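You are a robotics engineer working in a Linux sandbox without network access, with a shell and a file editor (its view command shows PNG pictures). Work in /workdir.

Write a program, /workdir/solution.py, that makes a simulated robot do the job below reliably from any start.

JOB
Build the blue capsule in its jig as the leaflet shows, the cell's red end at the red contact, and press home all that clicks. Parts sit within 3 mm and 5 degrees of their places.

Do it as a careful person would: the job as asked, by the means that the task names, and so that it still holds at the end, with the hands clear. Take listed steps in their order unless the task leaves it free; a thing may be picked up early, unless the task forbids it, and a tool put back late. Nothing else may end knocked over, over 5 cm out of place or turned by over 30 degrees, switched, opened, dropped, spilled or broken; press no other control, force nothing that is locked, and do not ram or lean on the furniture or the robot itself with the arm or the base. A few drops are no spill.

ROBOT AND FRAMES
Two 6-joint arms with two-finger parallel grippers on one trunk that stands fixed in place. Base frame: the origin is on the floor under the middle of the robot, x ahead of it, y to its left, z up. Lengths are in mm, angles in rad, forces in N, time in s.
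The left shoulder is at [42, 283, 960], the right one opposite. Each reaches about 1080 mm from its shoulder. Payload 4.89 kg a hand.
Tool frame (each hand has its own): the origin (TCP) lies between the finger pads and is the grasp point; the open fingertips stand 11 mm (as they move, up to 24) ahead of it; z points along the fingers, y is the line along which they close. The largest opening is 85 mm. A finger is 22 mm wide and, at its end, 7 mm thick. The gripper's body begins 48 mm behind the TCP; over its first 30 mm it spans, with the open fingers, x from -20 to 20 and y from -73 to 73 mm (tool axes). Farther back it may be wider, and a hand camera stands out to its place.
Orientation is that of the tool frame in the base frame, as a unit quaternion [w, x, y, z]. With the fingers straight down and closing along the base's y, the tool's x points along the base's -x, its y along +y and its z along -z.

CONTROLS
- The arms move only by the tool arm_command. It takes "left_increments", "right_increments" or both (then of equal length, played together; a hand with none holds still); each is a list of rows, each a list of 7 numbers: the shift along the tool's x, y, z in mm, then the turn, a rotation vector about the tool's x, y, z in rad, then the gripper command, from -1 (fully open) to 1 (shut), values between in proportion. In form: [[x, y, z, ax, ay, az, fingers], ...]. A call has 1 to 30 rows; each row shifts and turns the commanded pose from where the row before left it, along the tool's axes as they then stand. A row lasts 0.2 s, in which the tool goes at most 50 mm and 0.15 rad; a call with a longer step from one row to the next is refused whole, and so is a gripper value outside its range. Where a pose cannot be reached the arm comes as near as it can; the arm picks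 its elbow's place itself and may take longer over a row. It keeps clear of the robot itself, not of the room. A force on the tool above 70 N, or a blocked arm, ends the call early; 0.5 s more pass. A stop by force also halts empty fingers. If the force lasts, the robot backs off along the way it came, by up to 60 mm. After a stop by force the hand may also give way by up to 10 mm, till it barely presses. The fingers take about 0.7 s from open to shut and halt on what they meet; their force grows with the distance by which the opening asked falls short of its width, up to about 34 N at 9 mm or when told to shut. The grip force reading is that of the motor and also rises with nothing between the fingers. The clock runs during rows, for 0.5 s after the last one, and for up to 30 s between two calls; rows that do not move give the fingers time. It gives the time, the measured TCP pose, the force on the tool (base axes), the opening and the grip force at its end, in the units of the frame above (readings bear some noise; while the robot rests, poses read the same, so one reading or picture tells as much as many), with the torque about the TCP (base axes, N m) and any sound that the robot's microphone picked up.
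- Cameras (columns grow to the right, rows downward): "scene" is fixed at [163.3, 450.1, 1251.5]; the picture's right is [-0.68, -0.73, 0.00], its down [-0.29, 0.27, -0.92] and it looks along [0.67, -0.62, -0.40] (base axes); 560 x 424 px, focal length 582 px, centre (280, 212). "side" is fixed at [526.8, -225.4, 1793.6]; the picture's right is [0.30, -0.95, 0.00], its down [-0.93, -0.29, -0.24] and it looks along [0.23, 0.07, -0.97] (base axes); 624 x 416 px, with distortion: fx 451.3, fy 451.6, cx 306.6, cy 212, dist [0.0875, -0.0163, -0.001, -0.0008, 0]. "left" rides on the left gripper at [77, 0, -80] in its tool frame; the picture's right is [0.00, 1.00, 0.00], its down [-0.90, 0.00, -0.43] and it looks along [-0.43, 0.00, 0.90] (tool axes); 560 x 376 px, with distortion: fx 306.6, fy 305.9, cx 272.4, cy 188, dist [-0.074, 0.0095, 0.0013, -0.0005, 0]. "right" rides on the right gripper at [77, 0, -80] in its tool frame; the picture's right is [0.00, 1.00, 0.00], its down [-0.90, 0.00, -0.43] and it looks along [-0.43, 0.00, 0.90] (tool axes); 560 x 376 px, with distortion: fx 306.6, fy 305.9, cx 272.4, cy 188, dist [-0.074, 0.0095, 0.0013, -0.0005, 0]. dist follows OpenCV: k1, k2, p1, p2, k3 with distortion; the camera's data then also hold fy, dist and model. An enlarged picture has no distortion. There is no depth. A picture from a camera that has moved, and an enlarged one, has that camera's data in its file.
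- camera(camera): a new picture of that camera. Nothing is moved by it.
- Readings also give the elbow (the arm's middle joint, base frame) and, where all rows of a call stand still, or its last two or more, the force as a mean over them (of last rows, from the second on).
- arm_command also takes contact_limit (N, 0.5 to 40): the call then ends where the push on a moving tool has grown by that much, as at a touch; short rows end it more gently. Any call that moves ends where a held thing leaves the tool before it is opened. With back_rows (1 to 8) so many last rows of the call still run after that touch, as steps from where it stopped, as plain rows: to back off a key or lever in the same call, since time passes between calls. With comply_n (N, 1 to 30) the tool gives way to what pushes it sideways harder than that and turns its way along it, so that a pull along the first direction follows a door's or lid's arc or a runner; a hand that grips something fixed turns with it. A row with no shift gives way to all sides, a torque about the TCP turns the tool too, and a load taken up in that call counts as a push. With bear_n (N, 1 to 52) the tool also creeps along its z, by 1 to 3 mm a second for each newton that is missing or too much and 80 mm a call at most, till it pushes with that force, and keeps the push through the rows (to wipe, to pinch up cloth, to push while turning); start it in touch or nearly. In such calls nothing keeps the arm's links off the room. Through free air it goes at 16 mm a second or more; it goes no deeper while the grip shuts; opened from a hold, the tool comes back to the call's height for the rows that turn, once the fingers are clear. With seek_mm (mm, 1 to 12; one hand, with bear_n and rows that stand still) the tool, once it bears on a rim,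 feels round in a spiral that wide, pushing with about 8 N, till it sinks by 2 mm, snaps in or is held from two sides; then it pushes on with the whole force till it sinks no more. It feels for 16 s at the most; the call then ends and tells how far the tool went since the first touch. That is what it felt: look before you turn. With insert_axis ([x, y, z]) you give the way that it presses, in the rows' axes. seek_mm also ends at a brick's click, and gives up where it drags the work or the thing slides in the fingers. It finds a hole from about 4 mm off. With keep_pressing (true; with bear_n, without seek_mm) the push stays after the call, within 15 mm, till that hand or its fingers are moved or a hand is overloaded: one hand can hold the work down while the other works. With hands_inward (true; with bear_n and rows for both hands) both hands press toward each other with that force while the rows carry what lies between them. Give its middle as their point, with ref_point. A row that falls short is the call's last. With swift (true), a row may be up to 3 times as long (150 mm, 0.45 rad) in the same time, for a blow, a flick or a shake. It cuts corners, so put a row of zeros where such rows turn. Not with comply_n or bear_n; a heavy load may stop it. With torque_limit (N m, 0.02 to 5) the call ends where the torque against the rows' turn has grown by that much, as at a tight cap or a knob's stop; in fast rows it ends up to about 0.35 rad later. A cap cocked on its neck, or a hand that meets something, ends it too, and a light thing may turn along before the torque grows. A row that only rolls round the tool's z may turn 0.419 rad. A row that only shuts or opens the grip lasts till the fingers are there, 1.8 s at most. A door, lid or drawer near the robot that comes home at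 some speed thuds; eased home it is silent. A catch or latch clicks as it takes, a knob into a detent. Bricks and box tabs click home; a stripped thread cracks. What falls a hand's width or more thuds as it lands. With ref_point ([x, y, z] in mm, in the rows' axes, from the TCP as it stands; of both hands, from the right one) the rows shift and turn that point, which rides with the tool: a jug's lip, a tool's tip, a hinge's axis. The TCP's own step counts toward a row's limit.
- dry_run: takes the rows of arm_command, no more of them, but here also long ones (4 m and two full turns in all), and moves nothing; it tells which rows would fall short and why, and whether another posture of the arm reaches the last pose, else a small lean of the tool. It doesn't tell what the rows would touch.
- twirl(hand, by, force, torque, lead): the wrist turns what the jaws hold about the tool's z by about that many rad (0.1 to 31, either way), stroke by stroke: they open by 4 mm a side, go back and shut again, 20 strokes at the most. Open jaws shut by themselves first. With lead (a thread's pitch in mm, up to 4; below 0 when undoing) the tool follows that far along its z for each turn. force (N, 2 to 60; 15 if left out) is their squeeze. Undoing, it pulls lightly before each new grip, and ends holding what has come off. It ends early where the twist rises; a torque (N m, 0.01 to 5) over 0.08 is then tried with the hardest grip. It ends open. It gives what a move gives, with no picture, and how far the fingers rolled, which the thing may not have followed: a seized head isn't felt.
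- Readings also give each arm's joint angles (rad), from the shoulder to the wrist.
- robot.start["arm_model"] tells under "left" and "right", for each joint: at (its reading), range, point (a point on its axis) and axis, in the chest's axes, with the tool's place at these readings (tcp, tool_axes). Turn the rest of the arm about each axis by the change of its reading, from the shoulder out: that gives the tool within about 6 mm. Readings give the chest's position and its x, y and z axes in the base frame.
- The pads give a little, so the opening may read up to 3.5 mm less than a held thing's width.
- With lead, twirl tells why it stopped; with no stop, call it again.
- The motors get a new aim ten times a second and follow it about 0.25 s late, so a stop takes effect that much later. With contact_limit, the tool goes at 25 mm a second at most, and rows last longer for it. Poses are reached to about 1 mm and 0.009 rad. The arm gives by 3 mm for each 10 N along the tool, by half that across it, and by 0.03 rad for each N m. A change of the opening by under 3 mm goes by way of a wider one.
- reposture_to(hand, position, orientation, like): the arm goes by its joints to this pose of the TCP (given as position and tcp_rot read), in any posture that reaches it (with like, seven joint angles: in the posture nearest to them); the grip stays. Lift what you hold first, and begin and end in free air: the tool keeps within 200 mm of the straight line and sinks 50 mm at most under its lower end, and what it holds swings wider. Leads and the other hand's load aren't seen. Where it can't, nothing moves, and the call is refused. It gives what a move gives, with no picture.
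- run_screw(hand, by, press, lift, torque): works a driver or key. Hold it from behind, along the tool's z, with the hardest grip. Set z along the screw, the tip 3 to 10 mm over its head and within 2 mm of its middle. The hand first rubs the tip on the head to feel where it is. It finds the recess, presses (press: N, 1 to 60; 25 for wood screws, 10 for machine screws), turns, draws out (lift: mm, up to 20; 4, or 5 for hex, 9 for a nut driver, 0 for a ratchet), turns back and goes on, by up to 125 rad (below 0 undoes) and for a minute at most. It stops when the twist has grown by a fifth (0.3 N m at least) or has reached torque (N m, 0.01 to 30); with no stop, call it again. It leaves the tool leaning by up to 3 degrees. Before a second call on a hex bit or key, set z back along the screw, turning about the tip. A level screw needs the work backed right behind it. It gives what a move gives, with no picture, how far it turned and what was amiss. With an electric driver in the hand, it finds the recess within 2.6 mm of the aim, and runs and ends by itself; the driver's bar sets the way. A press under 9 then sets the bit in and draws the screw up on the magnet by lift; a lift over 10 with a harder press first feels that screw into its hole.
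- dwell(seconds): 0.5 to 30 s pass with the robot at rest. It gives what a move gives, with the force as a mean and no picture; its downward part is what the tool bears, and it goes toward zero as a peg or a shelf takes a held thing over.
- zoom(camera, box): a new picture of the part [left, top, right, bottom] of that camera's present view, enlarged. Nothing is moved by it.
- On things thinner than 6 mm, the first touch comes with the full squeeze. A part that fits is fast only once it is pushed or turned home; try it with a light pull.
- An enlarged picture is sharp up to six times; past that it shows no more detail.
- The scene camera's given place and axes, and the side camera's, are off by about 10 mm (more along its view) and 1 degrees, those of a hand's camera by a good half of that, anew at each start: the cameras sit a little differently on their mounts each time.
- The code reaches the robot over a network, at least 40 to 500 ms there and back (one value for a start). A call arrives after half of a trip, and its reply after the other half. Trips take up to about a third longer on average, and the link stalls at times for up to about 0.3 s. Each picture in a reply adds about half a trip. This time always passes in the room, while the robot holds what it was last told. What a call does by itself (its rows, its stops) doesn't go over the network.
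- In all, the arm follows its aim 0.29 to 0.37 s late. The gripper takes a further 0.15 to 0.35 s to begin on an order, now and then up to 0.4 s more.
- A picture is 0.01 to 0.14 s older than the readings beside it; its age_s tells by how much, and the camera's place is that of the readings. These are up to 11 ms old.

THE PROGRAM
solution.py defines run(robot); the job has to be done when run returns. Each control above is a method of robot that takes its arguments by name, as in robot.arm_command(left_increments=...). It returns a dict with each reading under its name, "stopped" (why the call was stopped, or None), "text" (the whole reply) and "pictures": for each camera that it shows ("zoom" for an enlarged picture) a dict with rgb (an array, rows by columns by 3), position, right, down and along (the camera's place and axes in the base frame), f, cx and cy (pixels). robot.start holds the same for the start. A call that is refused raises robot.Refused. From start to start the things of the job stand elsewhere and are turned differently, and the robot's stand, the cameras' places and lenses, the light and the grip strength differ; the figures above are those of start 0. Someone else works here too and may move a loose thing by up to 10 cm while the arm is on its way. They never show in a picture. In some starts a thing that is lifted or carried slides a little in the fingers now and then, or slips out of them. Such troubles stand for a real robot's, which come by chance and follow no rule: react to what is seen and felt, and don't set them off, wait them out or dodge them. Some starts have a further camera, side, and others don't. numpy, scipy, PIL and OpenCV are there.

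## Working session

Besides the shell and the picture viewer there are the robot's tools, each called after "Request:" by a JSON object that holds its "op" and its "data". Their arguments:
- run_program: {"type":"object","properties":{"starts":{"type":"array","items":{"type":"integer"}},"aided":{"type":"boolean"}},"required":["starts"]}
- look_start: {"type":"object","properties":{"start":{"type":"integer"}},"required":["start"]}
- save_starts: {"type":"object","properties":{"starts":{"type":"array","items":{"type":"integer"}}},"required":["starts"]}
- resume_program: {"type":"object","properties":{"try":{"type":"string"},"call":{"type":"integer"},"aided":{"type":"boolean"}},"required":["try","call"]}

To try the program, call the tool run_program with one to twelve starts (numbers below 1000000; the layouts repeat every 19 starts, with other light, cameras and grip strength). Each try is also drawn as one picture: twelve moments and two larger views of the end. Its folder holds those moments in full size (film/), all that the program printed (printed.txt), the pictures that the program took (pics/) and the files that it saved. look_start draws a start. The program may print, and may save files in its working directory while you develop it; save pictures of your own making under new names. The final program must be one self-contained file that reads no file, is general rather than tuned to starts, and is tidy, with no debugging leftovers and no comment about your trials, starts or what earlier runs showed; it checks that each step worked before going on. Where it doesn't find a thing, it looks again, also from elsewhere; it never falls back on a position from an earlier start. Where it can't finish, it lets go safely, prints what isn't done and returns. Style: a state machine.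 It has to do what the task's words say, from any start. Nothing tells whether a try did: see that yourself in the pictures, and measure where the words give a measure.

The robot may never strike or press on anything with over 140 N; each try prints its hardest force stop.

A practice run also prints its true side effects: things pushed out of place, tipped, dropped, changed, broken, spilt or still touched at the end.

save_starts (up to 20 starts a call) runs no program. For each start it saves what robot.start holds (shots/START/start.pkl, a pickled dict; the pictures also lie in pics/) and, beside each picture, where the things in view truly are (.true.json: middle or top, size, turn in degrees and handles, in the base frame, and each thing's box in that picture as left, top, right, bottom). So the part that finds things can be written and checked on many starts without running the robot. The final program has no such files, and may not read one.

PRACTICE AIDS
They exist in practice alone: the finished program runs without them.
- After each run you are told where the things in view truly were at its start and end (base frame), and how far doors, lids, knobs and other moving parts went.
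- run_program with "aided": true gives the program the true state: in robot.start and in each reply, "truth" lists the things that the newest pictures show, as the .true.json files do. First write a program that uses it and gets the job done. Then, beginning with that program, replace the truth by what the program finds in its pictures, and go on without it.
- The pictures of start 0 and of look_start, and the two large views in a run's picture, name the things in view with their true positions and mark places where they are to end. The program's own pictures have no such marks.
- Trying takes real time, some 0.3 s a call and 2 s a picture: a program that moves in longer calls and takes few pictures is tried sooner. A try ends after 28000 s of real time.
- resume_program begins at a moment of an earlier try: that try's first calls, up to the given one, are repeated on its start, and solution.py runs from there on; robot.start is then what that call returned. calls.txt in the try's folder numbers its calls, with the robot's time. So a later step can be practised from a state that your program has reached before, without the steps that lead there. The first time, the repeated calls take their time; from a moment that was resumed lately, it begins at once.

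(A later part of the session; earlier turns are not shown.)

Request:
{"op": "run_program", "data": {"starts": [171,172,173,174,175,176,177,178,179,180,181,182]}}

```text
start 171: the program ran to its end; ended at 888 s after 523 calls; force stops 0; side effects: none; picture: runs/033_start171/film.png
truly, at the start (base frame, mm): rubber buffer middle [615.0, -27.0, 758.0], turned 18.0 degrees; rubber buffer middle [715.0, 38.0, 751.0], turned -3.0 degrees; brass sensor middle [852.0, 198.0, 775.0], turned 17.0 degrees; drying cartridge middle [649.0, 29.0, 758.0], turned 145.0 degrees; logger board middle [913.0, -192.0, 747.0], turned -29.0 degrees; green cell middle [799.0, 17.0, 749.0], turned -173.0 degrees; radio module middle [713.0, -78.0, 748.0], turned -85.0 degrees; beeper module middle [645.0, -265.0, 748.0], turned 18.0 degrees; upper shell middle [969.0, -460.0, 753.0], turned -49.0 degrees; push pin middle [922.0, -129.0, 751.0], turned 17.0 degrees; push pin middle [629.0, -323.0, 751.0], turned 170.0 degrees; rubber bung middle [823.0, -457.0, 747.0], turned -17.0 degrees; kitting block middle [738.0, -390.0, 749.0], turned -90.0 degrees; lower shell middle [808.0, -145.0, 771.0], turned -90.0 degrees; kitting block middle [784.0, 145.0, 749.0], turned -93.0 degrees
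truly, at the end (base frame, mm): rubber buffer middle [808.0, -219.0, 769.0], turned 82.0 degrees; rubber buffer middle [808.0, -71.0, 769.0], turned -162.0 degrees; brass sensor middle [807.0, -173.0, 768.0], turned -45.0 degrees; drying cartridge middle [808.0, -197.0, 769.0], turned 22.0 degrees; logger board middle [808.0, -122.0, 782.0], turned -90.0 degrees; green cell middle [808.0, -121.0, 763.0], turned -90.0 degrees; radio module middle [808.0, -124.0, 786.0], turned -90.0 degrees; beeper module middle [810.0, -147.0, 785.0], turned -90.0 degrees; upper shell middle [808.0, -145.0, 787.0], turned -90.0 degrees; push pin middle [808.0, -71.0, 798.0], turned 18.0 degrees; push pin middle [808.0, -219.0, 798.0], turned 176.0 degrees; rubber bung middle [808.0, -145.0, 802.0], turned 8.0 degrees; kitting block middle [738.0, -390.0, 749.0], turned -90.0 degrees
pick: the logger board is no longer where it was

start 172: the program ran to its end; ended at 853 s after 464 calls; force stops 0; side effects: none; picture: runs/033_start172/film.png
truly, at the start (base frame, mm): rubber buffer middle [820.0, 296.0, 758.0], turned -38.0 degrees; rubber buffer middle [694.0, 57.0, 758.0], turned -89.0 degrees; brass sensor middle [775.0, 289.0, 757.0], turned -112.0 degrees; drying cartridge middle [800.0, 38.0, 758.0], turned -95.0 degrees; logger board middle [624.0, -292.0, 765.0], turned -172.0 degrees; green cell middle [892.0, 56.0, 749.0], turned -111.0 degrees; radio module middle [922.0, -28.0, 748.0], turned -120.0 degrees; beeper module middle [928.0, -176.0, 748.0], turned -76.0 degrees; upper shell middle [914.0, -420.0, 753.0], turned -167.0 degrees; push pin middle [706.0, -62.0, 751.0], turned 147.0 degrees; push pin middle [716.0, -460.0, 751.0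], turned -176.0 degrees; rubber bung middle [925.0, -233.0, 747.0], turned 73.0 degrees; kitting block middle [691.0, -331.0, 749.0], turned -82.0 degrees; lower shell middle [808.0, -95.0, 771.0], turned -90.0 degrees; kitting block middle [786.0, 172.0, 749.0], turned -89.0 degrees
truly, at the end (base frame, mm): rubber buffer middle [807.0, -22.0, 769.0], turned -135.0 degrees; rubber buffer middle [807.0, -170.0, 769.0], turned -27.0 degrees; brass sensor middle [808.0, -124.0, 768.0], turned 151.0 degrees; drying cartridge middle [808.0, -148.0, 769.0], turned 93.0 degrees; logger board middle [808.0, -73.0, 782.0], turned -90.0 degrees; green cell middle [808.0, -71.0, 763.0], turned -90.0 degrees; radio module middle [808.0, -75.0, 786.0], turned -91.0 degrees; beeper module middle [809.0, -99.0, 785.0], turned -90.0 degrees; upper shell middle [808.0, -95.0, 787.0], turned -90.0 degrees; push pin middle [808.0, -21.0, 798.0], turned 147.0 degrees; push pin middle [808.0, -169.0, 798.0], turned -155.0 degrees; rubber bung middle [808.0, -95.0, 802.0], turned 93.0 degrees; kitting block middle [691.0, -331.0, 749.0], turned -82.0 degrees

start 173: the program ran to its end; ended at 964 s after 609 calls; force stops 0; side effects: none; picture: runs/033_start173/film.png
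truly, at the start (base frame, mm): rubber buffer middle [678.0, -43.0, 758.0], turned -123.0 degrees; rubber buffer middle [864.0, 57.0, 758.0], turned 37.0 degrees; brass sensor middle [647.0, 117.0, 757.0], turned 33.0 degrees; drying cartridge middle [905.0, -108.0, 747.0], turned 75.0 degrees; logger board middle [932.0, -199.0, 747.0], turned 89.0 degrees; green cell middle [932.0, 181.0, 749.0], turned -110.0 degrees; radio module middle [652.0, 58.0, 748.0], turned -102.0 degrees; beeper module middle [717.0, -83.0, 748.0], turned 103.0 degrees; upper shell middle [875.0, -398.0, 753.0], turned -96.0 degrees; push pin middle [702.0, -142.0, 751.0], turned 87.0 degrees; push pin middle [947.0, -274.0, 751.0], turned -107.0 degrees; rubber bung middle [700.0, -263.0, 747.0], turned -56.0 degrees; kitting block middle [738.0, -390.0, 749.0], turned -90.0 degrees; lower shell middle [808.0, -145.0, 771.0], turned -90.0 degrees; kitting block middle [785.0, 143.0, 749.0], turned -81.0 degrees
truly, at the end (base frame, mm): rubber buffer middle [808.0, -220.0, 769.0], turned -60.0 degrees; rubber buffer middle [807.0, -72.0, 769.0], turned -43.0 degrees; brass sensor middle [807.0, -174.0, 768.0], turned 86.0 degrees; drying cartridge middle [807.0, -197.0, 769.0], turned -131.0 degrees; logger board middle [807.0, -122.0, 782.0], turned -90.0 degrees; green cell middle [808.0, -122.0, 763.0], turned -90.0 degrees; radio module middle [808.0, -125.0, 786.0], turned -91.0 degrees; beeper module middle [809.0, -148.0, 785.0], turned 90.0 degrees; upper shell middle [808.0, -146.0, 787.0], turned -90.0 degrees; push pin middle [808.0, -72.0, 798.0], turned 89.0 degrees; push pin middle [808.0, -220.0, 798.0], turned -107.0 degrees; rubber bung middle [808.0, -146.0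, 802.0], turned -47.0 degrees; kitting block middle [738.0, -390.0, 749.0], turned -90.0 degrees
set_down: the left arm was stopped: stopped in row 8 (left hand): the held thing left the tool; the commanded pose is now the measured one

start 174: the program ran to its end; ended at 1231 s after 602 calls; force stops 0; side effects: none; picture: runs/033_start174/film.png
truly, at the start (base frame, mm): rubber buffer middle [935.0, -116.0, 758.0], turned -113.0 degrees; rubber buffer middle [916.0, 205.0, 751.0], turned 80.0 degrees; brass sensor middle [824.0, 9.0, 757.0], turned 143.0 degrees; drying cartridge middle [681.0, 28.0, 758.0], turned -21.0 degrees; logger board middle [763.0, -202.0, 747.0], turned -2.0 degrees; green cell middle [798.0, 270.0, 749.0], turned -48.0 degrees; radio module middle [780.0, -50.0, 748.0], turned -41.0 degrees; beeper module middle [703.0, -246.0, 748.0], turned -117.0 degrees; upper shell middle [970.0, -384.0, 753.0], turned -92.0 degrees; push pin middle [775.0, -131.0, 751.0], turned 107.0 degrees; push pin middle [1000.0, -210.0, 751.0], turned 24.0 degrees; rubber bung middle [661.0, -364.0, 747.0], turned 119.0 degrees; kitting block middle [788.0, -390.0, 749.0], turned -90.0 degrees; lower shell middle [858.0, -145.0, 771.0], turned -90.0 degrees; kitting block middle [781.0, 161.0, 749.0], turned -102.0 degrees
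truly, at the end (base frame, mm): rubber buffer middle [858.0, -219.0, 769.0], turned -30.0 degrees; rubber buffer middle [859.0, -71.0, 769.0], turned -81.0 degrees; brass sensor middle [859.0, -173.0, 768.0], turned -145.0 degrees; drying cartridge middle [859.0, -197.0, 769.0], turned -132.0 degrees; logger board middle [859.0, -122.0, 782.0], turned -90.0 degrees; green cell middle [858.0, -121.0, 763.0], turned -90.0 degrees; radio module middle [859.0, -124.0, 786.0], turned -91.0 degrees; beeper module middle [861.0, -148.0, 785.0], turned -90.0 degrees; upper shell middle [858.0, -145.0, 787.0], turned -90.0 degrees; push pin middle [858.0, -71.0, 798.0], turned 107.0 degrees; push pin middle [858.0, -219.0, 798.0], turned 22.0 degrees; rubber bung middle [858.0, -145.0, 802.0], turned 128.0 degrees; kitting block middle [788.0, -390.0, 749.0], turned -90.0 degrees

start 175: the simulator could not run this start; take another

start 176: the program ran to its end; ended at 1195 s after 836 calls; force stops 0; side effects: none; picture: runs/033_start176/film.png
truly, at the start (base frame, mm): rubber buffer middle [833.0, 73.0, 776.0], turned 146.0 degrees; rubber buffer middle [838.0, -77.0, 758.0], turned 59.0 degrees; brass sensor middle [872.0, 232.0, 751.0], turned -18.0 degrees; drying cartridge middle [866.0, 36.0, 776.0], turned -115.0 degrees; logger board middle [894.0, -562.0, 747.0], turned 175.0 degrees; green cell middle [766.0, -79.0, 749.0], turned 175.0 degrees; radio module middle [754.0, -135.0, 748.0], turned 77.0 degrees; beeper module middle [793.0, -498.0, 760.0], turned -22.0 degrees; upper shell middle [1065.0, -416.0, 753.0], turned -116.0 degrees; push pin middle [781.0, -219.0, 751.0], turned -99.0 degrees; push pin middle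 [969.0, -377.0, 751.0], turned -19.0 degrees; rubber bung middle [773.0, -275.0, 747.0], turned 111.0 degrees; kitting block middle [828.0, -423.0, 749.0], turned -94.0 degrees; lower shell middle [908.0, -195.0, 771.0], turned -90.0 degrees
truly, at the end (base frame, mm): rubber buffer middle [909.0, -121.0, 769.0], turned -155.0 degrees; rubber buffer middle [908.0, -269.0, 769.0], turned 134.0 degrees; brass sensor middle [908.0, -224.0, 768.0], turned -81.0 degrees; drying cartridge middle [908.0, -247.0, 769.0], turned 125.0 degrees; logger board middle [908.0, -172.0, 782.0], turned -90.0 degrees; green cell middle [909.0, -171.0, 763.0], turned -90.0 degrees; radio module middle [908.0, -174.0, 786.0], turned -90.0 degrees; beeper module middle [911.0, -197.0, 785.0], turned -90.0 degrees; upper shell middle [1065.0, -416.0, 753.0], turned -116.0 degrees; push pin middle [781.0, -219.0, 751.0], turned -99.0 degrees; push pin middle [969.0, -377.0, 751.0], turned -19.0 degrees; rubber bung middle [773.0, -275.0, 747.0], turned 111.0 degrees
draw_near: there is no way to take the upper shell
draw_near: there is no way to take the upper shell
draw_near: there is no way to take the upper shell
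draw_near: there is no way to take the upper shell
draw_near: there is no way to take the upper shell
draw_near: there is no way to take the upper shell
draw_near: there is no way to take the upper shell
draw_near: there is no way to take the upper shell
draw_near: there is no way to take the upper shell
Not done: upper shell, push pin, push pin, rubber bung

start 177: the program ran to its end; ended at 987 s after 665 calls; force stops 0; side effects: logger beeper on the floor; picture: runs/033_start177/film.png
truly, at the start (base frame, mm): rubber buffer middle [632.0, -217.0, 758.0], turned 55.0 degrees; rubber buffer middle [680.0, 12.0, 752.0], turned -87.0 degrees; brass sensor middle [647.0, -85.0, 757.0], turned -48.0 degrees; drying cartridge middle [927.0, -143.0, 758.0], turned 50.0 degrees; logger board middle [790.0, -623.0, 747.0], turned 78.0 degrees; green cell middle [857.0, 152.0, 749.0], turned 83.0 degrees; radio module middle [937.0, 46.0, 748.0], turned 31.0 degrees; beeper module middle [820.0, -507.0, 748.0], turned 76.0 degrees; upper shell middle [940.0, -606.0, 753.0], turned 175.0 degrees; push pin middle [910.0, -269.0, 751.0], turned 6.0 degrees; push pin middle [682.0, -610.0, 751.0], turned 45.0 degrees; rubber bung middle [725.0, -337.0, 747.0], turned 30.0 degrees; kitting block middle [807.0, 7.0, 749.0], turned -87.0 degrees; kitting block middle [738.0, -490.0, 749.0], turned -90.0 degrees; lower shell middle [808.0, -245.0, 771.0], turned -90.0 degrees
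truly, at the end (base frame, mm): rubber buffer middle [808.0, -318.0, 769.0], turned 131.0 degrees; rubber buffer middle [808.0, -171.0, 769.0], turned 178.0 degrees; brass sensor middle [808.0, -273.0, 768.0], turned 17.0 degrees; drying cartridge middle [807.0, -297.0, 769.0], turned 135.0 degrees; logger board middle [808.0, -221.0, 782.0], turned -90.0 degrees; green cell middle [808.0, -221.0, 763.0], turned -90.0 degrees; radio module middle [937.0, 46.0, 748.0], turned 31.0 degrees; beeper module middle [742.0, -231.0, 7.0], turned 68.0 degrees; upper shell middle [940.0, -606.0, 753.0], turned 175.0 degrees; push pin middle [910.0, -269.0, 751.0], turned 6.0 degrees; push pin middle [682.0, -610.0, 751.0], turned 45.0 degrees; rubber bung middle [725.0, -337.0, 747.0], turned 30.0 degrees; kitting block middle [738.0, -490.0, 749.0], turned -90.0 degrees
set_down: the left arm was stopped: stopped in row 8 (left hand): the held thing left the tool; the commanded pose is now the measured one
carry: the right arm was stopped: stopped in row 8 (right hand): the held thing left the tool; the commanded pose is now the measured one
find_legs: the beeper module slipped out of the fingers
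draw_near: there is no way to take the beeper module
draw_near: there is no way to take the beeper module
Not done: beeper module, radio module, upper shell, push pin, push pin, rubber bung

start 178: the program ran to its end; ended at 911 s after 479 calls; force stops 0; side effects: none; picture: runs/033_start178/film.png
truly, at the start (base frame, mm): rubber buffer middle [648.0, 68.0, 758.0], turned -99.0 degrees; rubber buffer middle [939.0, -129.0, 758.0], turned -117.0 degrees; brass sensor middle [812.0, 294.0, 757.0], turned -75.0 degrees; drying cartridge middle [889.0, 62.0, 758.0], turned -7.0 degrees; logger board middle [733.0, -321.0, 765.0], turned -100.0 degrees; green cell middle [601.0, 18.0, 749.0], turned 97.0 degrees; radio module middle [680.0, -4.0, 748.0], turned -169.0 degrees; beeper module middle [648.0, -105.0, 748.0], turned 0.0 degrees; upper shell middle [935.0, -441.0, 753.0], turned -132.0 degrees; push pin middle [912.0, 167.0, 751.0], turned -106.0 degrees; push pin middle [926.0, -248.0, 751.0], turned -140.0 degrees; rubber bung middle [809.0, -400.0, 747.0], turned 85.0 degrees; kitting block middle [788.0, 170.0, 749.0], turned -90.0 degrees; kitting block middle [726.0, -380.0, 749.0], turned -89.0 degrees; lower shell middle [808.0, -95.0, 771.0], turned -90.0 degrees
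truly, at the end (base frame, mm): rubber buffer middle [808.0, -21.0, 769.0], turned -43.0 degrees; rubber buffer middle [808.0, -169.0, 769.0], turned -44.0 degrees; brass sensor middle [808.0, -124.0, 768.0], turned -168.0 degrees; drying cartridge middle [808.0, -147.0, 769.0], turned -124.0 degrees; logger board middle [808.0, -72.0, 782.0], turned -90.0 degrees; green cell middle [808.0, -71.0, 763.0], turned -90.0 degrees; radio module middle [808.0, -74.0, 786.0], turned -91.0 degrees; beeper module middle [810.0, -98.0, 785.0], turned -90.0 degrees; upper shell middle [808.0, -95.0, 787.0], turned -90.0 degrees; push pin middle [808.0, -21.0, 798.0], turned -121.0 degrees; push pin middle [808.0, -169.0, 798.0], turned -134.0 degrees; rubber bung middle [808.0, -95.0, 802.0], turned 112.0 degrees; kitting block middle [726.0, -380.0, 749.0], turned -89.0 degrees
push_home: the drying cartridge sticks 2 mm above its seat

start 179: the program ran to its end; ended at 1214 s after 694 calls; force stops 0; side effects: none; picture: runs/033_start179/film.png
truly, at the start (base frame, mm): rubber buffer middle [720.0, 165.0, 758.0], turned -119.0 degrees; rubber buffer middle [748.0, 305.0, 758.0], turned -178.0 degrees; brass sensor middle [754.0, -57.0, 757.0], turned -3.0 degrees; drying cartridge middle [786.0, 280.0, 758.0], turned -28.0 degrees; logger board middle [713.0, -145.0, 747.0], turned 36.0 degrees; green cell middle [698.0, 16.0, 749.0], turned -60.0 degrees; radio module middle [921.0, 285.0, 748.0], turned -73.0 degrees; beeper module middle [745.0, -7.0, 748.0], turned -88.0 degrees; upper shell middle [954.0, -391.0, 753.0], turned 77.0 degrees; push pin middle [1059.0, 171.0, 751.0], turned 46.0 degrees; push pin middle [994.0, -236.0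, 751.0], turned -137.0 degrees; rubber bung middle [711.0, -461.0, 747.0], turned 171.0 degrees; lower shell middle [858.0, -95.0, 771.0], turned -90.0 degrees
truly, at the end (base frame, mm): rubber buffer middle [858.0, -22.0, 769.0], turned -60.0 degrees; rubber buffer middle [858.0, -169.0, 769.0], turned 156.0 degrees; brass sensor middle [858.0, -124.0, 768.0], turned -114.0 degrees; drying cartridge middle [858.0, -147.0, 769.0], turned -132.0 degrees; logger board middle [858.0, -72.0, 782.0], turned -90.0 degrees; green cell middle [858.0, -71.0, 763.0], turned -90.0 degrees; radio module middle [858.0, -74.0, 786.0], turned -90.0 degrees; beeper module middle [860.0, -99.0, 785.0], turned -90.0 degrees; upper shell middle [858.0, -95.0, 787.0], turned 90.0 degrees; push pin middle [858.0, -21.0, 798.0], turned 33.0 degrees; push pin middle [858.0, -169.0, 798.0], turned -131.0 degrees; rubber bung middle [858.0, -95.0, 802.0], turned -155.0 degrees; kitting block middle [788.0, -340.0, 749.0], turned -90.0 degrees
set_down: the left arm was stopped: stopped in row 18 (left hand): the held thing left the tool; the commanded pose is now the measured one
carry: the left arm was stopped: stopped in row 19 (left hand): the held thing left the tool; the commanded pose is now the measured one
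carry: the right arm was stopped: stopped in row 14 (right hand): the held thing left the tool; the commanded pose is now the measured one
carry: the right arm was stopped: stopped in row 17 (right hand): the held thing left the tool; the commanded pose is now the measured one

start 180: the program ran to its end; ended at 852 s after 494 calls; force stops 0; side effects: none; picture: runs/033_start180/film.png
truly, at the start (base frame, mm): rubber buffer middle [630.0, 35.0, 758.0], turned 12.0 degrees; rubber buffer middle [739.0, 295.0, 758.0], turned 8.0 degrees; brass sensor middle [704.0, -183.0, 757.0], turned -68.0 degrees; drying cartridge middle [890.0, 274.0, 758.0], turned -16.0 degrees; logger board middle [858.0, -480.0, 747.0], turned -56.0 degrees; green cell middle [684.0, 107.0, 749.0], turned 112.0 degrees; radio module middle [613.0, -22.0, 748.0], turned -52.0 degrees; beeper module middle [732.0, -119.0, 748.0], turned 101.0 degrees; upper shell middle [892.0, -278.0, 753.0], turned -93.0 degrees; push pin middle [871.0, -116.0, 751.0], turned 59.0 degrees; push pin middle [640.0, -117.0, 751.0], turned -98.0 degrees; rubber bung middle [707.0, -475.0, 747.0], turned 165.0 degrees; kitting block middle [738.0, -340.0, 749.0], turned -90.0 degrees; kitting block middle [835.0, 132.0, 749.0], turned -96.0 degrees; lower shell middle [808.0, -95.0, 771.0], turned -90.0 degrees
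truly, at the end (base frame, mm): rubber buffer middle [808.0, -169.0, 769.0], turned 75.0 degrees; rubber buffer middle [808.0, -21.0, 769.0], turned -82.0 degrees; brass sensor middle [808.0, -124.0, 768.0], turned 7.0 degrees; drying cartridge middle [808.0, -147.0, 769.0], turned -98.0 degrees; logger board middle [808.0, -72.0, 782.0], turned -90.0 degrees; green cell middle [808.0, -71.0, 763.0], turned -90.0 degrees; radio module middle [808.0, -74.0, 786.0], turned -89.0 degrees; beeper module middle [810.0, -98.0, 785.0], turned -90.0 degrees; upper shell middle [808.0, -95.0, 787.0], turned -90.0 degrees; push pin middle [808.0, -21.0, 798.0], turned 70.0 degrees; push pin middle [808.0, -169.0, 798.0], turned -111.0 degrees; rubber bung middle [808.0, -95.0, 802.0], turned -171.0 degrees; kitting block middle [738.0, -340.0, 749.0], turned -90.0 degrees

start 181: the program ran to its end; ended at 973 s after 601 calls; force stops 0; side effects: none; picture: runs/033_start181/film.png
truly, at the start (base frame, mm): rubber buffer middle [691.0, -13.0, 758.0], turned 119.0 degrees; rubber buffer middle [701.0, 253.0, 758.0], turned 149.0 degrees; brass sensor middle [648.0, 325.0, 757.0], turned -48.0 degrees; drying cartridge middle [744.0, 49.0, 758.0], turned 167.0 degrees; logger board middle [710.0, -105.0, 747.0], turned -63.0 degrees; green cell middle [904.0, 36.0, 749.0], turned -133.0 degrees; radio module middle [905.0, -29.0, 748.0], turned -138.0 degrees; beeper module middle [617.0, -356.0, 748.0], turned 34.0 degrees; upper shell middle [931.0, -209.0, 753.0], turned -79.0 degrees; push pin middle [645.0, 253.0, 751.0], turned -106.0 degrees; push pin middle [935.0, -371.0, 751.0], turned -107.0 degrees; rubber bung middle [638.0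, -216.0, 747.0], turned -73.0 degrees; kitting block middle [814.0, 263.0, 749.0], turned -93.0 degrees; kitting block middle [738.0, -290.0, 749.0], turned -90.0 degrees
truly, at the end (base frame, mm): rubber buffer middle [808.0, -119.0, 769.0], turned -171.0 degrees; rubber buffer middle [808.0, 29.0, 769.0], turned 64.0 degrees; brass sensor middle [808.0, -74.0, 768.0], turned -142.0 degrees; drying cartridge middle [808.0, -97.0, 769.0], turned -132.0 degrees; logger board middle [808.0, -22.0, 782.0], turned -90.0 degrees; green cell middle [808.0, -21.0, 763.0], turned -90.0 degrees; radio module middle [808.0, -24.0, 786.0], turned -90.0 degrees; beeper module middle [810.0, -48.0, 785.0], turned 90.0 degrees; upper shell middle [808.0, -45.0, 787.0], turned -90.0 degrees; push pin middle [808.0, 29.0, 798.0], turned -127.0 degrees; push pin middle [808.0, -119.0, 798.0], turned -6.0 degrees; rubber bung middle [808.0, -45.0, 802.0], turned -63.0 degrees; kitting block middle [738.0, -290.0, 749.0], turned -90.0 degrees
carry: the right arm was stopped: stopped in row 11 (right hand): the held thing left the tool; the commanded pose is now the measured one

start 182: the program ran to its end; ended at 1013 s after 533 calls; force stops 0; side effects: none; picture: runs/033_start182/film.png
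truly, at the start (base frame, mm): rubber buffer middle [934.0, 252.0, 776.0], turned -102.0 degrees; rubber buffer middle [663.0, 332.0, 758.0], turned 77.0 degrees; brass sensor middle [876.0, 339.0, 757.0], turned 166.0 degrees; drying cartridge middle [714.0, 19.0, 747.0], turned 88.0 degrees; logger board middle [717.0, -148.0, 751.0], turned -52.0 degrees; green cell middle [687.0, 66.0, 749.0], turned 135.0 degrees; radio module middle [847.0, 101.0, 747.0], turned 144.0 degrees; beeper module middle [641.0, -253.0, 748.0], turned -19.0 degrees; upper shell middle [916.0, -309.0, 753.0], turned -115.0 degrees; push pin middle [904.0, 18.0, 751.0], turned -107.0 degrees; push pin middle [612.0, -3.0, 751.0], turned -143.0 degrees; rubber bung middle [941.0, -150.0, 747.0], turned -103.0 degrees; kitting block middle [738.0, -290.0, 749.0], turned -90.0 degrees; lower shell middle [808.0, -45.0, 771.0], turned -90.0 degrees; kitting block middle [846.0, 203.0, 749.0], turned -86.0 degrees
truly, at the end (base frame, mm): rubber buffer middle [808.0, -120.0, 769.0], turned 167.0 degrees; rubber buffer middle [808.0, 29.0, 769.0], turned -11.0 degrees; brass sensor middle [808.0, -74.0, 768.0], turned 67.0 degrees; drying cartridge middle [808.0, -98.0, 769.0], turned -176.0 degrees; logger board middle [808.0, -22.0, 782.0], turned -90.0 degrees; green cell middle [808.0, -21.0, 763.0], turned -90.0 degrees; radio module middle [808.0, -24.0, 786.0], turned -90.0 degrees; beeper module middle [810.0, -48.0, 785.0], turned -90.0 degrees; upper shell middle [808.0, -45.0, 787.0], turned -90.0 degrees; push pin middle [808.0, 29.0, 798.0], turned -106.0 degrees; push pin middle [808.0, -119.0, 798.0], turned -156.0 degrees; rubber bung middle [808.0, -45.0, 802.0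], turned -93.0 degrees; kitting block middle [738.0, -290.0, 749.0], turned -90.0 degrees
```

```bash
cd /workdir && ls -la --time-style=full-iso runs/033_start176 runs/033_start171 runs/033_start182 | head -60; ls -la --time-style=full-iso dev/clean_v1.py; ls runs/033_start176/pics | wc -l
```

```text
runs/033_start171:
total 1476
drwxr-xr-x   4 agent agent    4096 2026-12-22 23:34:45.279816768 +0000 .
drwxr-xr-x 108 agent agent    4096 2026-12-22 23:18:36.851781373 +0000 ..
-rw-r--r--   1 agent agent   11132 1970-01-01 00:00:00.000000000 +0000 calls.txt
drwxr-xr-x   2 agent agent    4096 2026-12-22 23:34:45.211816765 +0000 film
-rw-r--r--   1 agent agent 1345173 1970-01-01 00:00:00.000000000 +0000 film.png
drwxr-xr-x   2 agent agent   16384 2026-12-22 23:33:54.622356840 +0000 pics
-rw-r--r--   1 agent agent      49 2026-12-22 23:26:33.783798804 +0000 printed.txt
-rw-r--r--   1 agent agent  117645 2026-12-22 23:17:42.427762077 +0000 solution.py

runs/033_start176:
total 1512
drwxr-xr-x   4 agent agent    4096 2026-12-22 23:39:20.747826836 +0000 .
drwxr-xr-x 108 agent agent    4096 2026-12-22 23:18:36.851781373 +0000 ..
-rw-r--r--   1 agent agent   16635 1970-01-01 00:00:00.000000000 +0000 calls.txt
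drwxr-xr-x   2 agent agent    4096 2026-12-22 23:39:20.671826833 +0000 film
-rw-r--r--   1 agent agent 1350775 1970-01-01 00:00:00.000000000 +0000 film.png
drwxr-xr-x   2 agent agent   36864 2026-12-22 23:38:52.903254781 +0000 pics
-rw-r--r--   1 agent agent     514 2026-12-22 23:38:54.953436709 +0000 printed.txt
-rw-r--r--   1 agent agent  117645 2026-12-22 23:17:41.657266223 +0000 solution.py

runs/033_start182:
total 1432
drwxr-xr-x   4 agent agent    4096 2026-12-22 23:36:12.723819964 +0000 .
drwxr-xr-x 108 agent agent    4096 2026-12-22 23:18:36.851781373 +0000 ..
-rw-r--r--   1 agent agent   11453 1970-01-01 00:00:00.000000000 +0000 calls.txt
drwxr-xr-x   2 agent agent    4096 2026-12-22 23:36:12.395819952 +0000 film
-rw-r--r--   1 agent agent 1308667 1970-01-01 00:00:00.000000000 +0000 film.png
drwxr-xr-x   2 agent agent   12288 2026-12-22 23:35:17.019068988 +0000 pics
-rw-r--r--   1 agent agent       0 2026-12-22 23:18:35.633182396 +0000 printed.txt
-rw-r--r--   1 agent agent  117645 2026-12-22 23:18:35.101397817 +0000 solution.py
-rw-r--r-- 1 agent agent 117645 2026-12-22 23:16:39.838039458 +0000 dev/clean_v1.py
998
```

```bash
cd /workdir && ls -la --time-style=full-iso runs/033_start175; ls -la --time-style=full-iso runs/033_start175/pics | tail -12; ls runs/033_start175/pics | wc -l; cat runs/033_start175/printed.txt; for d in runs/033_*; do echo $d $(stat -c %y $d); done
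```

```text
total 152
drwxr-xr-x   4 agent agent   4096 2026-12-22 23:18:35.087781308 +0000 .
drwxr-xr-x 108 agent agent   4096 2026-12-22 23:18:36.851781373 +0000 ..
drwxr-xr-x   2 agent agent  12288 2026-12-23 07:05:15.104804686 +0000 .link
drwxr-xr-x   2 agent agent  12288 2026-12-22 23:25:28.036062025 +0000 pics
-rw-r--r--   1 agent agent     50 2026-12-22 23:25:01.295795424 +0000 printed.txt
-rw-r--r--   1 agent agent 117645 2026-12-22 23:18:34.523472412 +0000 solution.py
-rw-r--r-- 1 agent agent    197 1970-01-01 00:00:00.000000000 +0000 245_zoom.json
-rw-r--r-- 1 agent agent 236722 1970-01-01 00:00:00.000000000 +0000 245_zoom.png
-rw-r--r-- 1 agent agent    195 1970-01-01 00:00:00.000000000 +0000 246_zoom.json
-rw-r--r-- 1 agent agent 273839 1970-01-01 00:00:00.000000000 +0000 246_zoom.png
-rw-r--r-- 1 agent agent    198 1970-01-01 00:00:00.000000000 +0000 248_zoom.json
-rw-r--r-- 1 agent agent 281119 1970-01-01 00:00:00.000000000 +0000 248_zoom.png
-rw-r--r-- 1 agent agent    198 1970-01-01 00:00:00.000000000 +0000 249_zoom.json
-rw-r--r-- 1 agent agent 235792 1970-01-01 00:00:00.000000000 +0000 249_zoom.png
-rw-r--r-- 1 agent agent    197 1970-01-01 00:00:00.000000000 +0000 250_zoom.json
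-rw-r--r-- 1 agent agent 215275 1970-01-01 00:00:00.000000000 +0000 250_zoom.png
-rw-r--r-- 1 agent agent    196 1970-01-01 00:00:00.000000000 +0000 251_zoom.json
-rw-r--r-- 1 agent agent 257067 1970-01-01 00:00:00.000000000 +0000 251_zoom.png
212
pick: the rubber buffer is no longer where it was
runs/033_start171 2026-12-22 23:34:45.279816768 +0000
runs/033_start172 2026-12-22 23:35:21.943818108 +0000
runs/033_start173 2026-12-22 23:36:14.263820020 +0000
runs/033_start174 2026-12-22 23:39:15.315826638 +0000
runs/033_start175 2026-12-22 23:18:35.087781308 +0000
runs/033_start176 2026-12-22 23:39:20.747826836 +0000
runs/033_start177 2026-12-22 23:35:57.727819416 +0000
runs/033_start178 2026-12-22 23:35:22.547818130 +0000
runs/033_start179 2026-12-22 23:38:56.735825958 +0000
runs/033_start180 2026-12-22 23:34:16.351815711 +0000
runs/033_start181 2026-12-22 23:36:24.715820402 +0000
runs/033_start182 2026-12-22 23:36:12.723819964 +0000
```

```bash
cd /workdir && grep -n "while " src/*.py; cat src/55_scout.py
```

```text
src/60_grasping.py:52:    while True:
src/60_grasping.py:94:    while np.isfinite(costs.min()):
src/70_job.py:123:        while kinds:
src/70_job.py:486:    while state:
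# ---------------------------------------------------------------------- finding things

WORK_AREA = np.array([[540.0, -760.0], [1160.0, 470.0]])  # what the two arms reach of a table ahead


def within(points, area):
    return ((points[..., :2] > area[0]) & (points[..., :2] < area[1])).all(-1)


def crossing(eye_a, rays_a, eye_b, rays_b):
    """Where pairs of rays come nearest to each other, and how near."""
    normals = np.cross(rays_a, rays_b)
    reach = dot(np.cross(eye_b - eye_a, rays_b), normals) / np.maximum(dot(normals, normals), 1e-9)
    gap = dot(unit(normals), eye_b - eye_a)
    return eye_a + rays_a * reach[..., None] + unit(normals) * gap[..., None] / 2, np.abs(gap)


def table_colour(views, level):
    colours = []
    for view in views:
        pixels = np.stack(grid(*(np.arange(0, size, 5) for size in view.size)), -1)
        colours.append(view.colours(pixels[None, within(view.on_level(pixels, level), WORK_AREA)])[0])
    colours = np.concatenate(colours)
    return np.median(colours[colours[:, 1] > np.percentile(colours[:, 1], 40)], 0)


def stereo_points(first, second):
    """The places of the small marks that both views show."""
    sift = cv2.SIFT_create(contrastThreshold=0.02)
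    (marks_a, codes_a), (marks_b, codes_b) = (
        sift.detectAndCompute(cv2.cvtColor(view.picture["rgb"], cv2.COLOR_RGB2GRAY), None)
        for view in (first, second))
    pairs = np.array([(marks_a[best.queryIdx].pt, marks_b[best.trainIdx].pt)
                      for best, rival in cv2.BFMatcher().knnMatch(codes_a, codes_b, 2)
                      if best.distance < 0.8 * rival.distance]).reshape(-1, 2, 2)
    points, gaps = crossing(first.eye, first.rays(pairs[:, 0]), second.eye, second.rays(pairs[:, 1]))
    return points[gaps < 12]


def leaflet_shape(points, level):
    """The leaflet is the one tall thing near the work: a leaning sheet on a stand."""
    points = points[(points[:, 2] > level + 30) & within(points, WORK_AREA + [[0, 0], [250, 0]])]
    if len(points) < 20:
        raise Trouble("the leaflet is not in sight")
    a, b, c = points[np.random.default_rng(0).integers(len(points), size=(3, 500))]
    normals = unit(np.cross(b - a, c - a))
    flat = (np.abs(dot(points - a[:, None], normals[:, None])) < 8) & (length(normals[:, :2]) > 0.7)[:, None]
    points = points[flat[flat.sum(1).argmax()]]
    points = points[cKDTree(points).query(points, 3)[0][:, -1] < 60]
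    if len(points) < 20:
        raise Trouble("the leaflet is not in sight")
    normal = np.linalg.svd(points - points.mean(0))[2][-1]
    sheet = pose(points.mean(0), axes_from(Z, normal * -np.sign(normal[0])))
    across, up, _ = apply(inverse(sheet), points).T
    foot = (level - sheet[2, 3]) / sheet[2, 1]
    left, right, top = across.min() - 25, across.max() + 25, up.max() + 25
    faces = box("white", (left + right) / 2, (foot + top) / 2, (right - left) / 2, (top - foot) / 2, -1, 0)
    return Shape([(apply(sheet, corners), paint) for corners, paint in faces[-1:]])


def blobs(view, paint, smallest, largest, level, narrowest=1):
    """The middle pixels of the patches of a paint whose area, in square mm, is in this range."""
    mask = likeness(view.tones(view.image[::2, ::2] / np.float32(256)), PAINT[paint]) > 0.5
    mask[mask] = view.inside(2 * np.argwhere(mask)[:, ::-1])
    mask = cv2.morphologyEx(mask.astype(np.uint8), cv2.MORPH_OPEN, np.ones((narrowest, narrowest)))
    _, _, stats, middles = cv2.connectedComponentsWithStats(mask)
    middles, areas = 2 * middles[1:], 4.0 * stats[1:, cv2.CC_STAT_AREA]
    areas *= (apply(inverse(view.at), view.on_level(middles, level))[:, 2] / view.focal) ** 2
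    middles = middles[(areas > smallest) & (areas < largest)]
    return middles[view.shows(view.on_level(middles, level))]


def convex(mask):
    filled = mask.astype(np.uint8)
    if mask.any():
        cv2.fillConvexPoly(filled, cv2.convexHull(cv2.findNonZero(filled)), 1)
    return filled > 0


class Panorama(View):
    """Enlarged pictures from one place, joined into one that looks straight down on an area."""

    PER_MM = 1.8

    def __init__(self, hand, area, level):
        eye = apply(hand.at @ hand.camera.mount, np.zeros(3))
        x, y = (np.arange(low, high, 1 / self.PER_MM, np.float32) for low, high in area.T)
        ground = np.stack(np.broadcast_arrays(x, y[::-1, None], np.float32(level)), -1)
        whole = hand.picture([0, 0, *hand.camera.size])
        hand.bench.screen([whole], eye, np.inf, but=hand.bench.things)
        coarse = ground[::8, ::8]
        image = whole.colours(whole.pixels(ground))
        self.mask = whole.shows(coarse.reshape(-1, 3)).reshape(coarse.shape[:2])
        table = likeness(whole.tones(image[::8, ::8]) * np.float32([0.8, 1, 1]), PAINT["table"]) > 0.5
        table = ndimage.binary_opening(table & self.mask, iterations=2)
        self.mask &= ndimage.binary_dilation(convex(table), iterations=4)
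        image, wanted = image / whole.exposure, self.mask.copy()
        for _ in range(8):
            if wanted.mean() < 0.015:
                break
            need = ndimage.uniform_filter(wanted * 1.0, (40, 58), mode="constant")
            need = ndimage.gaussian_filter(need, 5, mode="constant") * wanted
            view = hand.look(coarse.reshape(-1, 3)[need.argmax()], 215)
            pixels = view.pixels(ground)
            new = view.inside(pixels)
            image[new] = view.colours(pixels)[new] / view.exposure
            wanted &= ~new[::8, ::8]
        picture = {"rgb": np.clip(image, 0, 255).astype(np.uint8), "position": eye, "down": -Y, "along": -Z,
                   "f": self.PER_MM * (eye[2] - level), "cx": self.PER_MM * (eye[0] - x[0]) + 0.5,
                   "cy": self.PER_MM * (y[-1] - eye[1]) + 0.5}
        camera = Camera(picture)
        camera.table_colour = hand.camera.table_colour
        super().__init__(camera, picture, whole.hands)

    def inside(self, pixels):
        columns, rows = np.clip(pixels / 8 + 0.5, 0, np.array(self.mask.shape[::-1]) - 1).astype(int).T
        return super().inside(pixels) & self.mask[rows, columns]

    def rings(self):
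        """For two small radii, the middle pixels of round outlines and how round they are."""
        field = Patch.edge_field(self.tones(self.image / np.float32(256)))
        y, x = np.mgrid[-27:28, -27:28]
        found = {}
        for radius in (7.2, 10.8):
            ring = np.exp(-0.5 * (np.hypot(x, y) / self.PER_MM - radius) ** 2) / (2 * np.pi * radius * self.PER_MM)
            score = sum(cv2.filter2D(field[..., i], -1, ring * wave(2 * np.arctan2(y, x)))
                        for i, wave in enumerate((np.cos, np.sin)))
            peaks = (score > 0.25) & (score == cv2.dilate(score, np.ones((31, 31))))
            found[radius] = list(zip(np.argwhere(peaks)[:, ::-1], score[peaks]))
        return found

    def leads(self, kind, level):
        """Pixels at which a thing of this kind may lie, each with how likely that is."""
        size = kind.shape.radius
        leads = [(pixel, 0.45) for pixel in blobs(self, kind.paints[0], 0.2 * size ** 2, 4 * size ** 2, level,
                                                  41 if kind in BLOCKS else 1)]
        if size < 27:
            leads += self.rings[min(self.rings, key=lambda radius: abs(radius - kind.hold.halves[1]))]
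        square = np.stack(grid(*[np.linspace(-0.35, 0.35, 9)] * 2), -1) * size * self.PER_MM
        for pixel, form in leads:
            tones = self.tones(self.colours((pixel + square)[None]))
            share = sum(likeness(tones, PAINT[paint]).mean() for paint in kind.paints)
            if share > 0.15:
                yield pixel, form * min(2 * share, 1)


def views_of(views, place, radius, most=3):
    """Those of the views that show most of what lies round a place."""
    probes = place + all_directions(24)[:13] * radius * [0.8, 0.8, 0.3]
    shares = np.array([view.shows(probes).mean() for view in views])
    return [views[i] for i in np.argsort(-shares)[:most] if shares[i] > max(0.3, 0.7 * shares.max())]


def overlap(a, b):
    """Whether two things claim the same room. Parts may lie on the jig or on a block, and in the shell."""
    small, large = sorted((a, b), key=lambda thing: thing.kind.shape.radius)
    low, high = large.kind.shape.corners.min(0) + 2, large.kind.shape.corners.max(0) - 2
    high[2] = (np.inf if small.kind in BLOCKS else high[2] + 3 if large.kind in PARTS
               else 13 if large.kind in BLOCKS else 0)
    inner = apply(inverse(large.at), small.middle)
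    return bool(((inner > low) & (inner < high)).all()) or length((a.middle - b.middle) * [1, 1, 0.6]) < 11


def sightings(bench, views, kind, wanted, barred=()):
    """The things of a kind that some panoramas show away from the barred places, the surest first."""
    doubtful = [thing for thing in bench.things if thing.kind in PARTS and thing.grade < SURE_GRADE]
    terrain, leads, tried, found = bench.terrain(but=bench.things if kind in BLOCKS else doubtful), [], [], []
    flat = [thing for thing in bench.things if thing.kind in BLOCKS]
    for view in bench.screen(views, np.zeros(3), np.inf, but=flat + doubtful):
        for pixel, odds in view.leads(kind, bench.level):
            ray = view.on_level(pixel, bench.level + np.arange(60, 9, -2)[:, None])
            leads.append((odds, ray[np.r_[ray[:-1, 2] < terrain.heights(ray[:-1], 1) + 10, True].argmax()]))
    doubt = 8 + 0.2 * kind.shape.radius
    for _, place in sorted(leads, key=lambda lead: -lead[0]):
        if len(tried) >= 40 or sum(thing.grade > SURE_GRADE for thing in found) >= wanted:
            break
        taken = tried + [thing.middle for thing in bench.things + found
                         if thing.kind is kind or thing.kind in PARTS and thing.grade > 0.85]
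        if any(length(place - old) < doubt for old in taken):
            continue
        tried.append(place)
        chosen = views_of(views, place, kind.shape.radius)
        if chosen:
            thing = recognise(kind, chosen, place, doubt, bench.level, terrain)
            rivals = [other for other in bench.things + found if other.grade > thing.grade
                      or other.kind.shape.radius > 1.5 * kind.shape.radius]
            if (thing.grade > LEAST_GRADE + 0.15 * (kind in BLOCKS)
                    and all(length((thing.middle - old)[:2]) > 12 for old in barred)
                    and not any(overlap(thing, other) for other in rivals)):
                found = [other for other in found if not overlap(thing, other)] + [thing]
    return sorted(found, key=lambda thing: -thing.grade)


def sameness(sights, views, point, enough=0.8):
    """A cost for looking at a point from nearly where it has been seen from already."""
    return 2 * np.max([np.zeros(len(sights))]
                      + [enough - angle_between(sights, view.eye - point) for view in views], 0)
```

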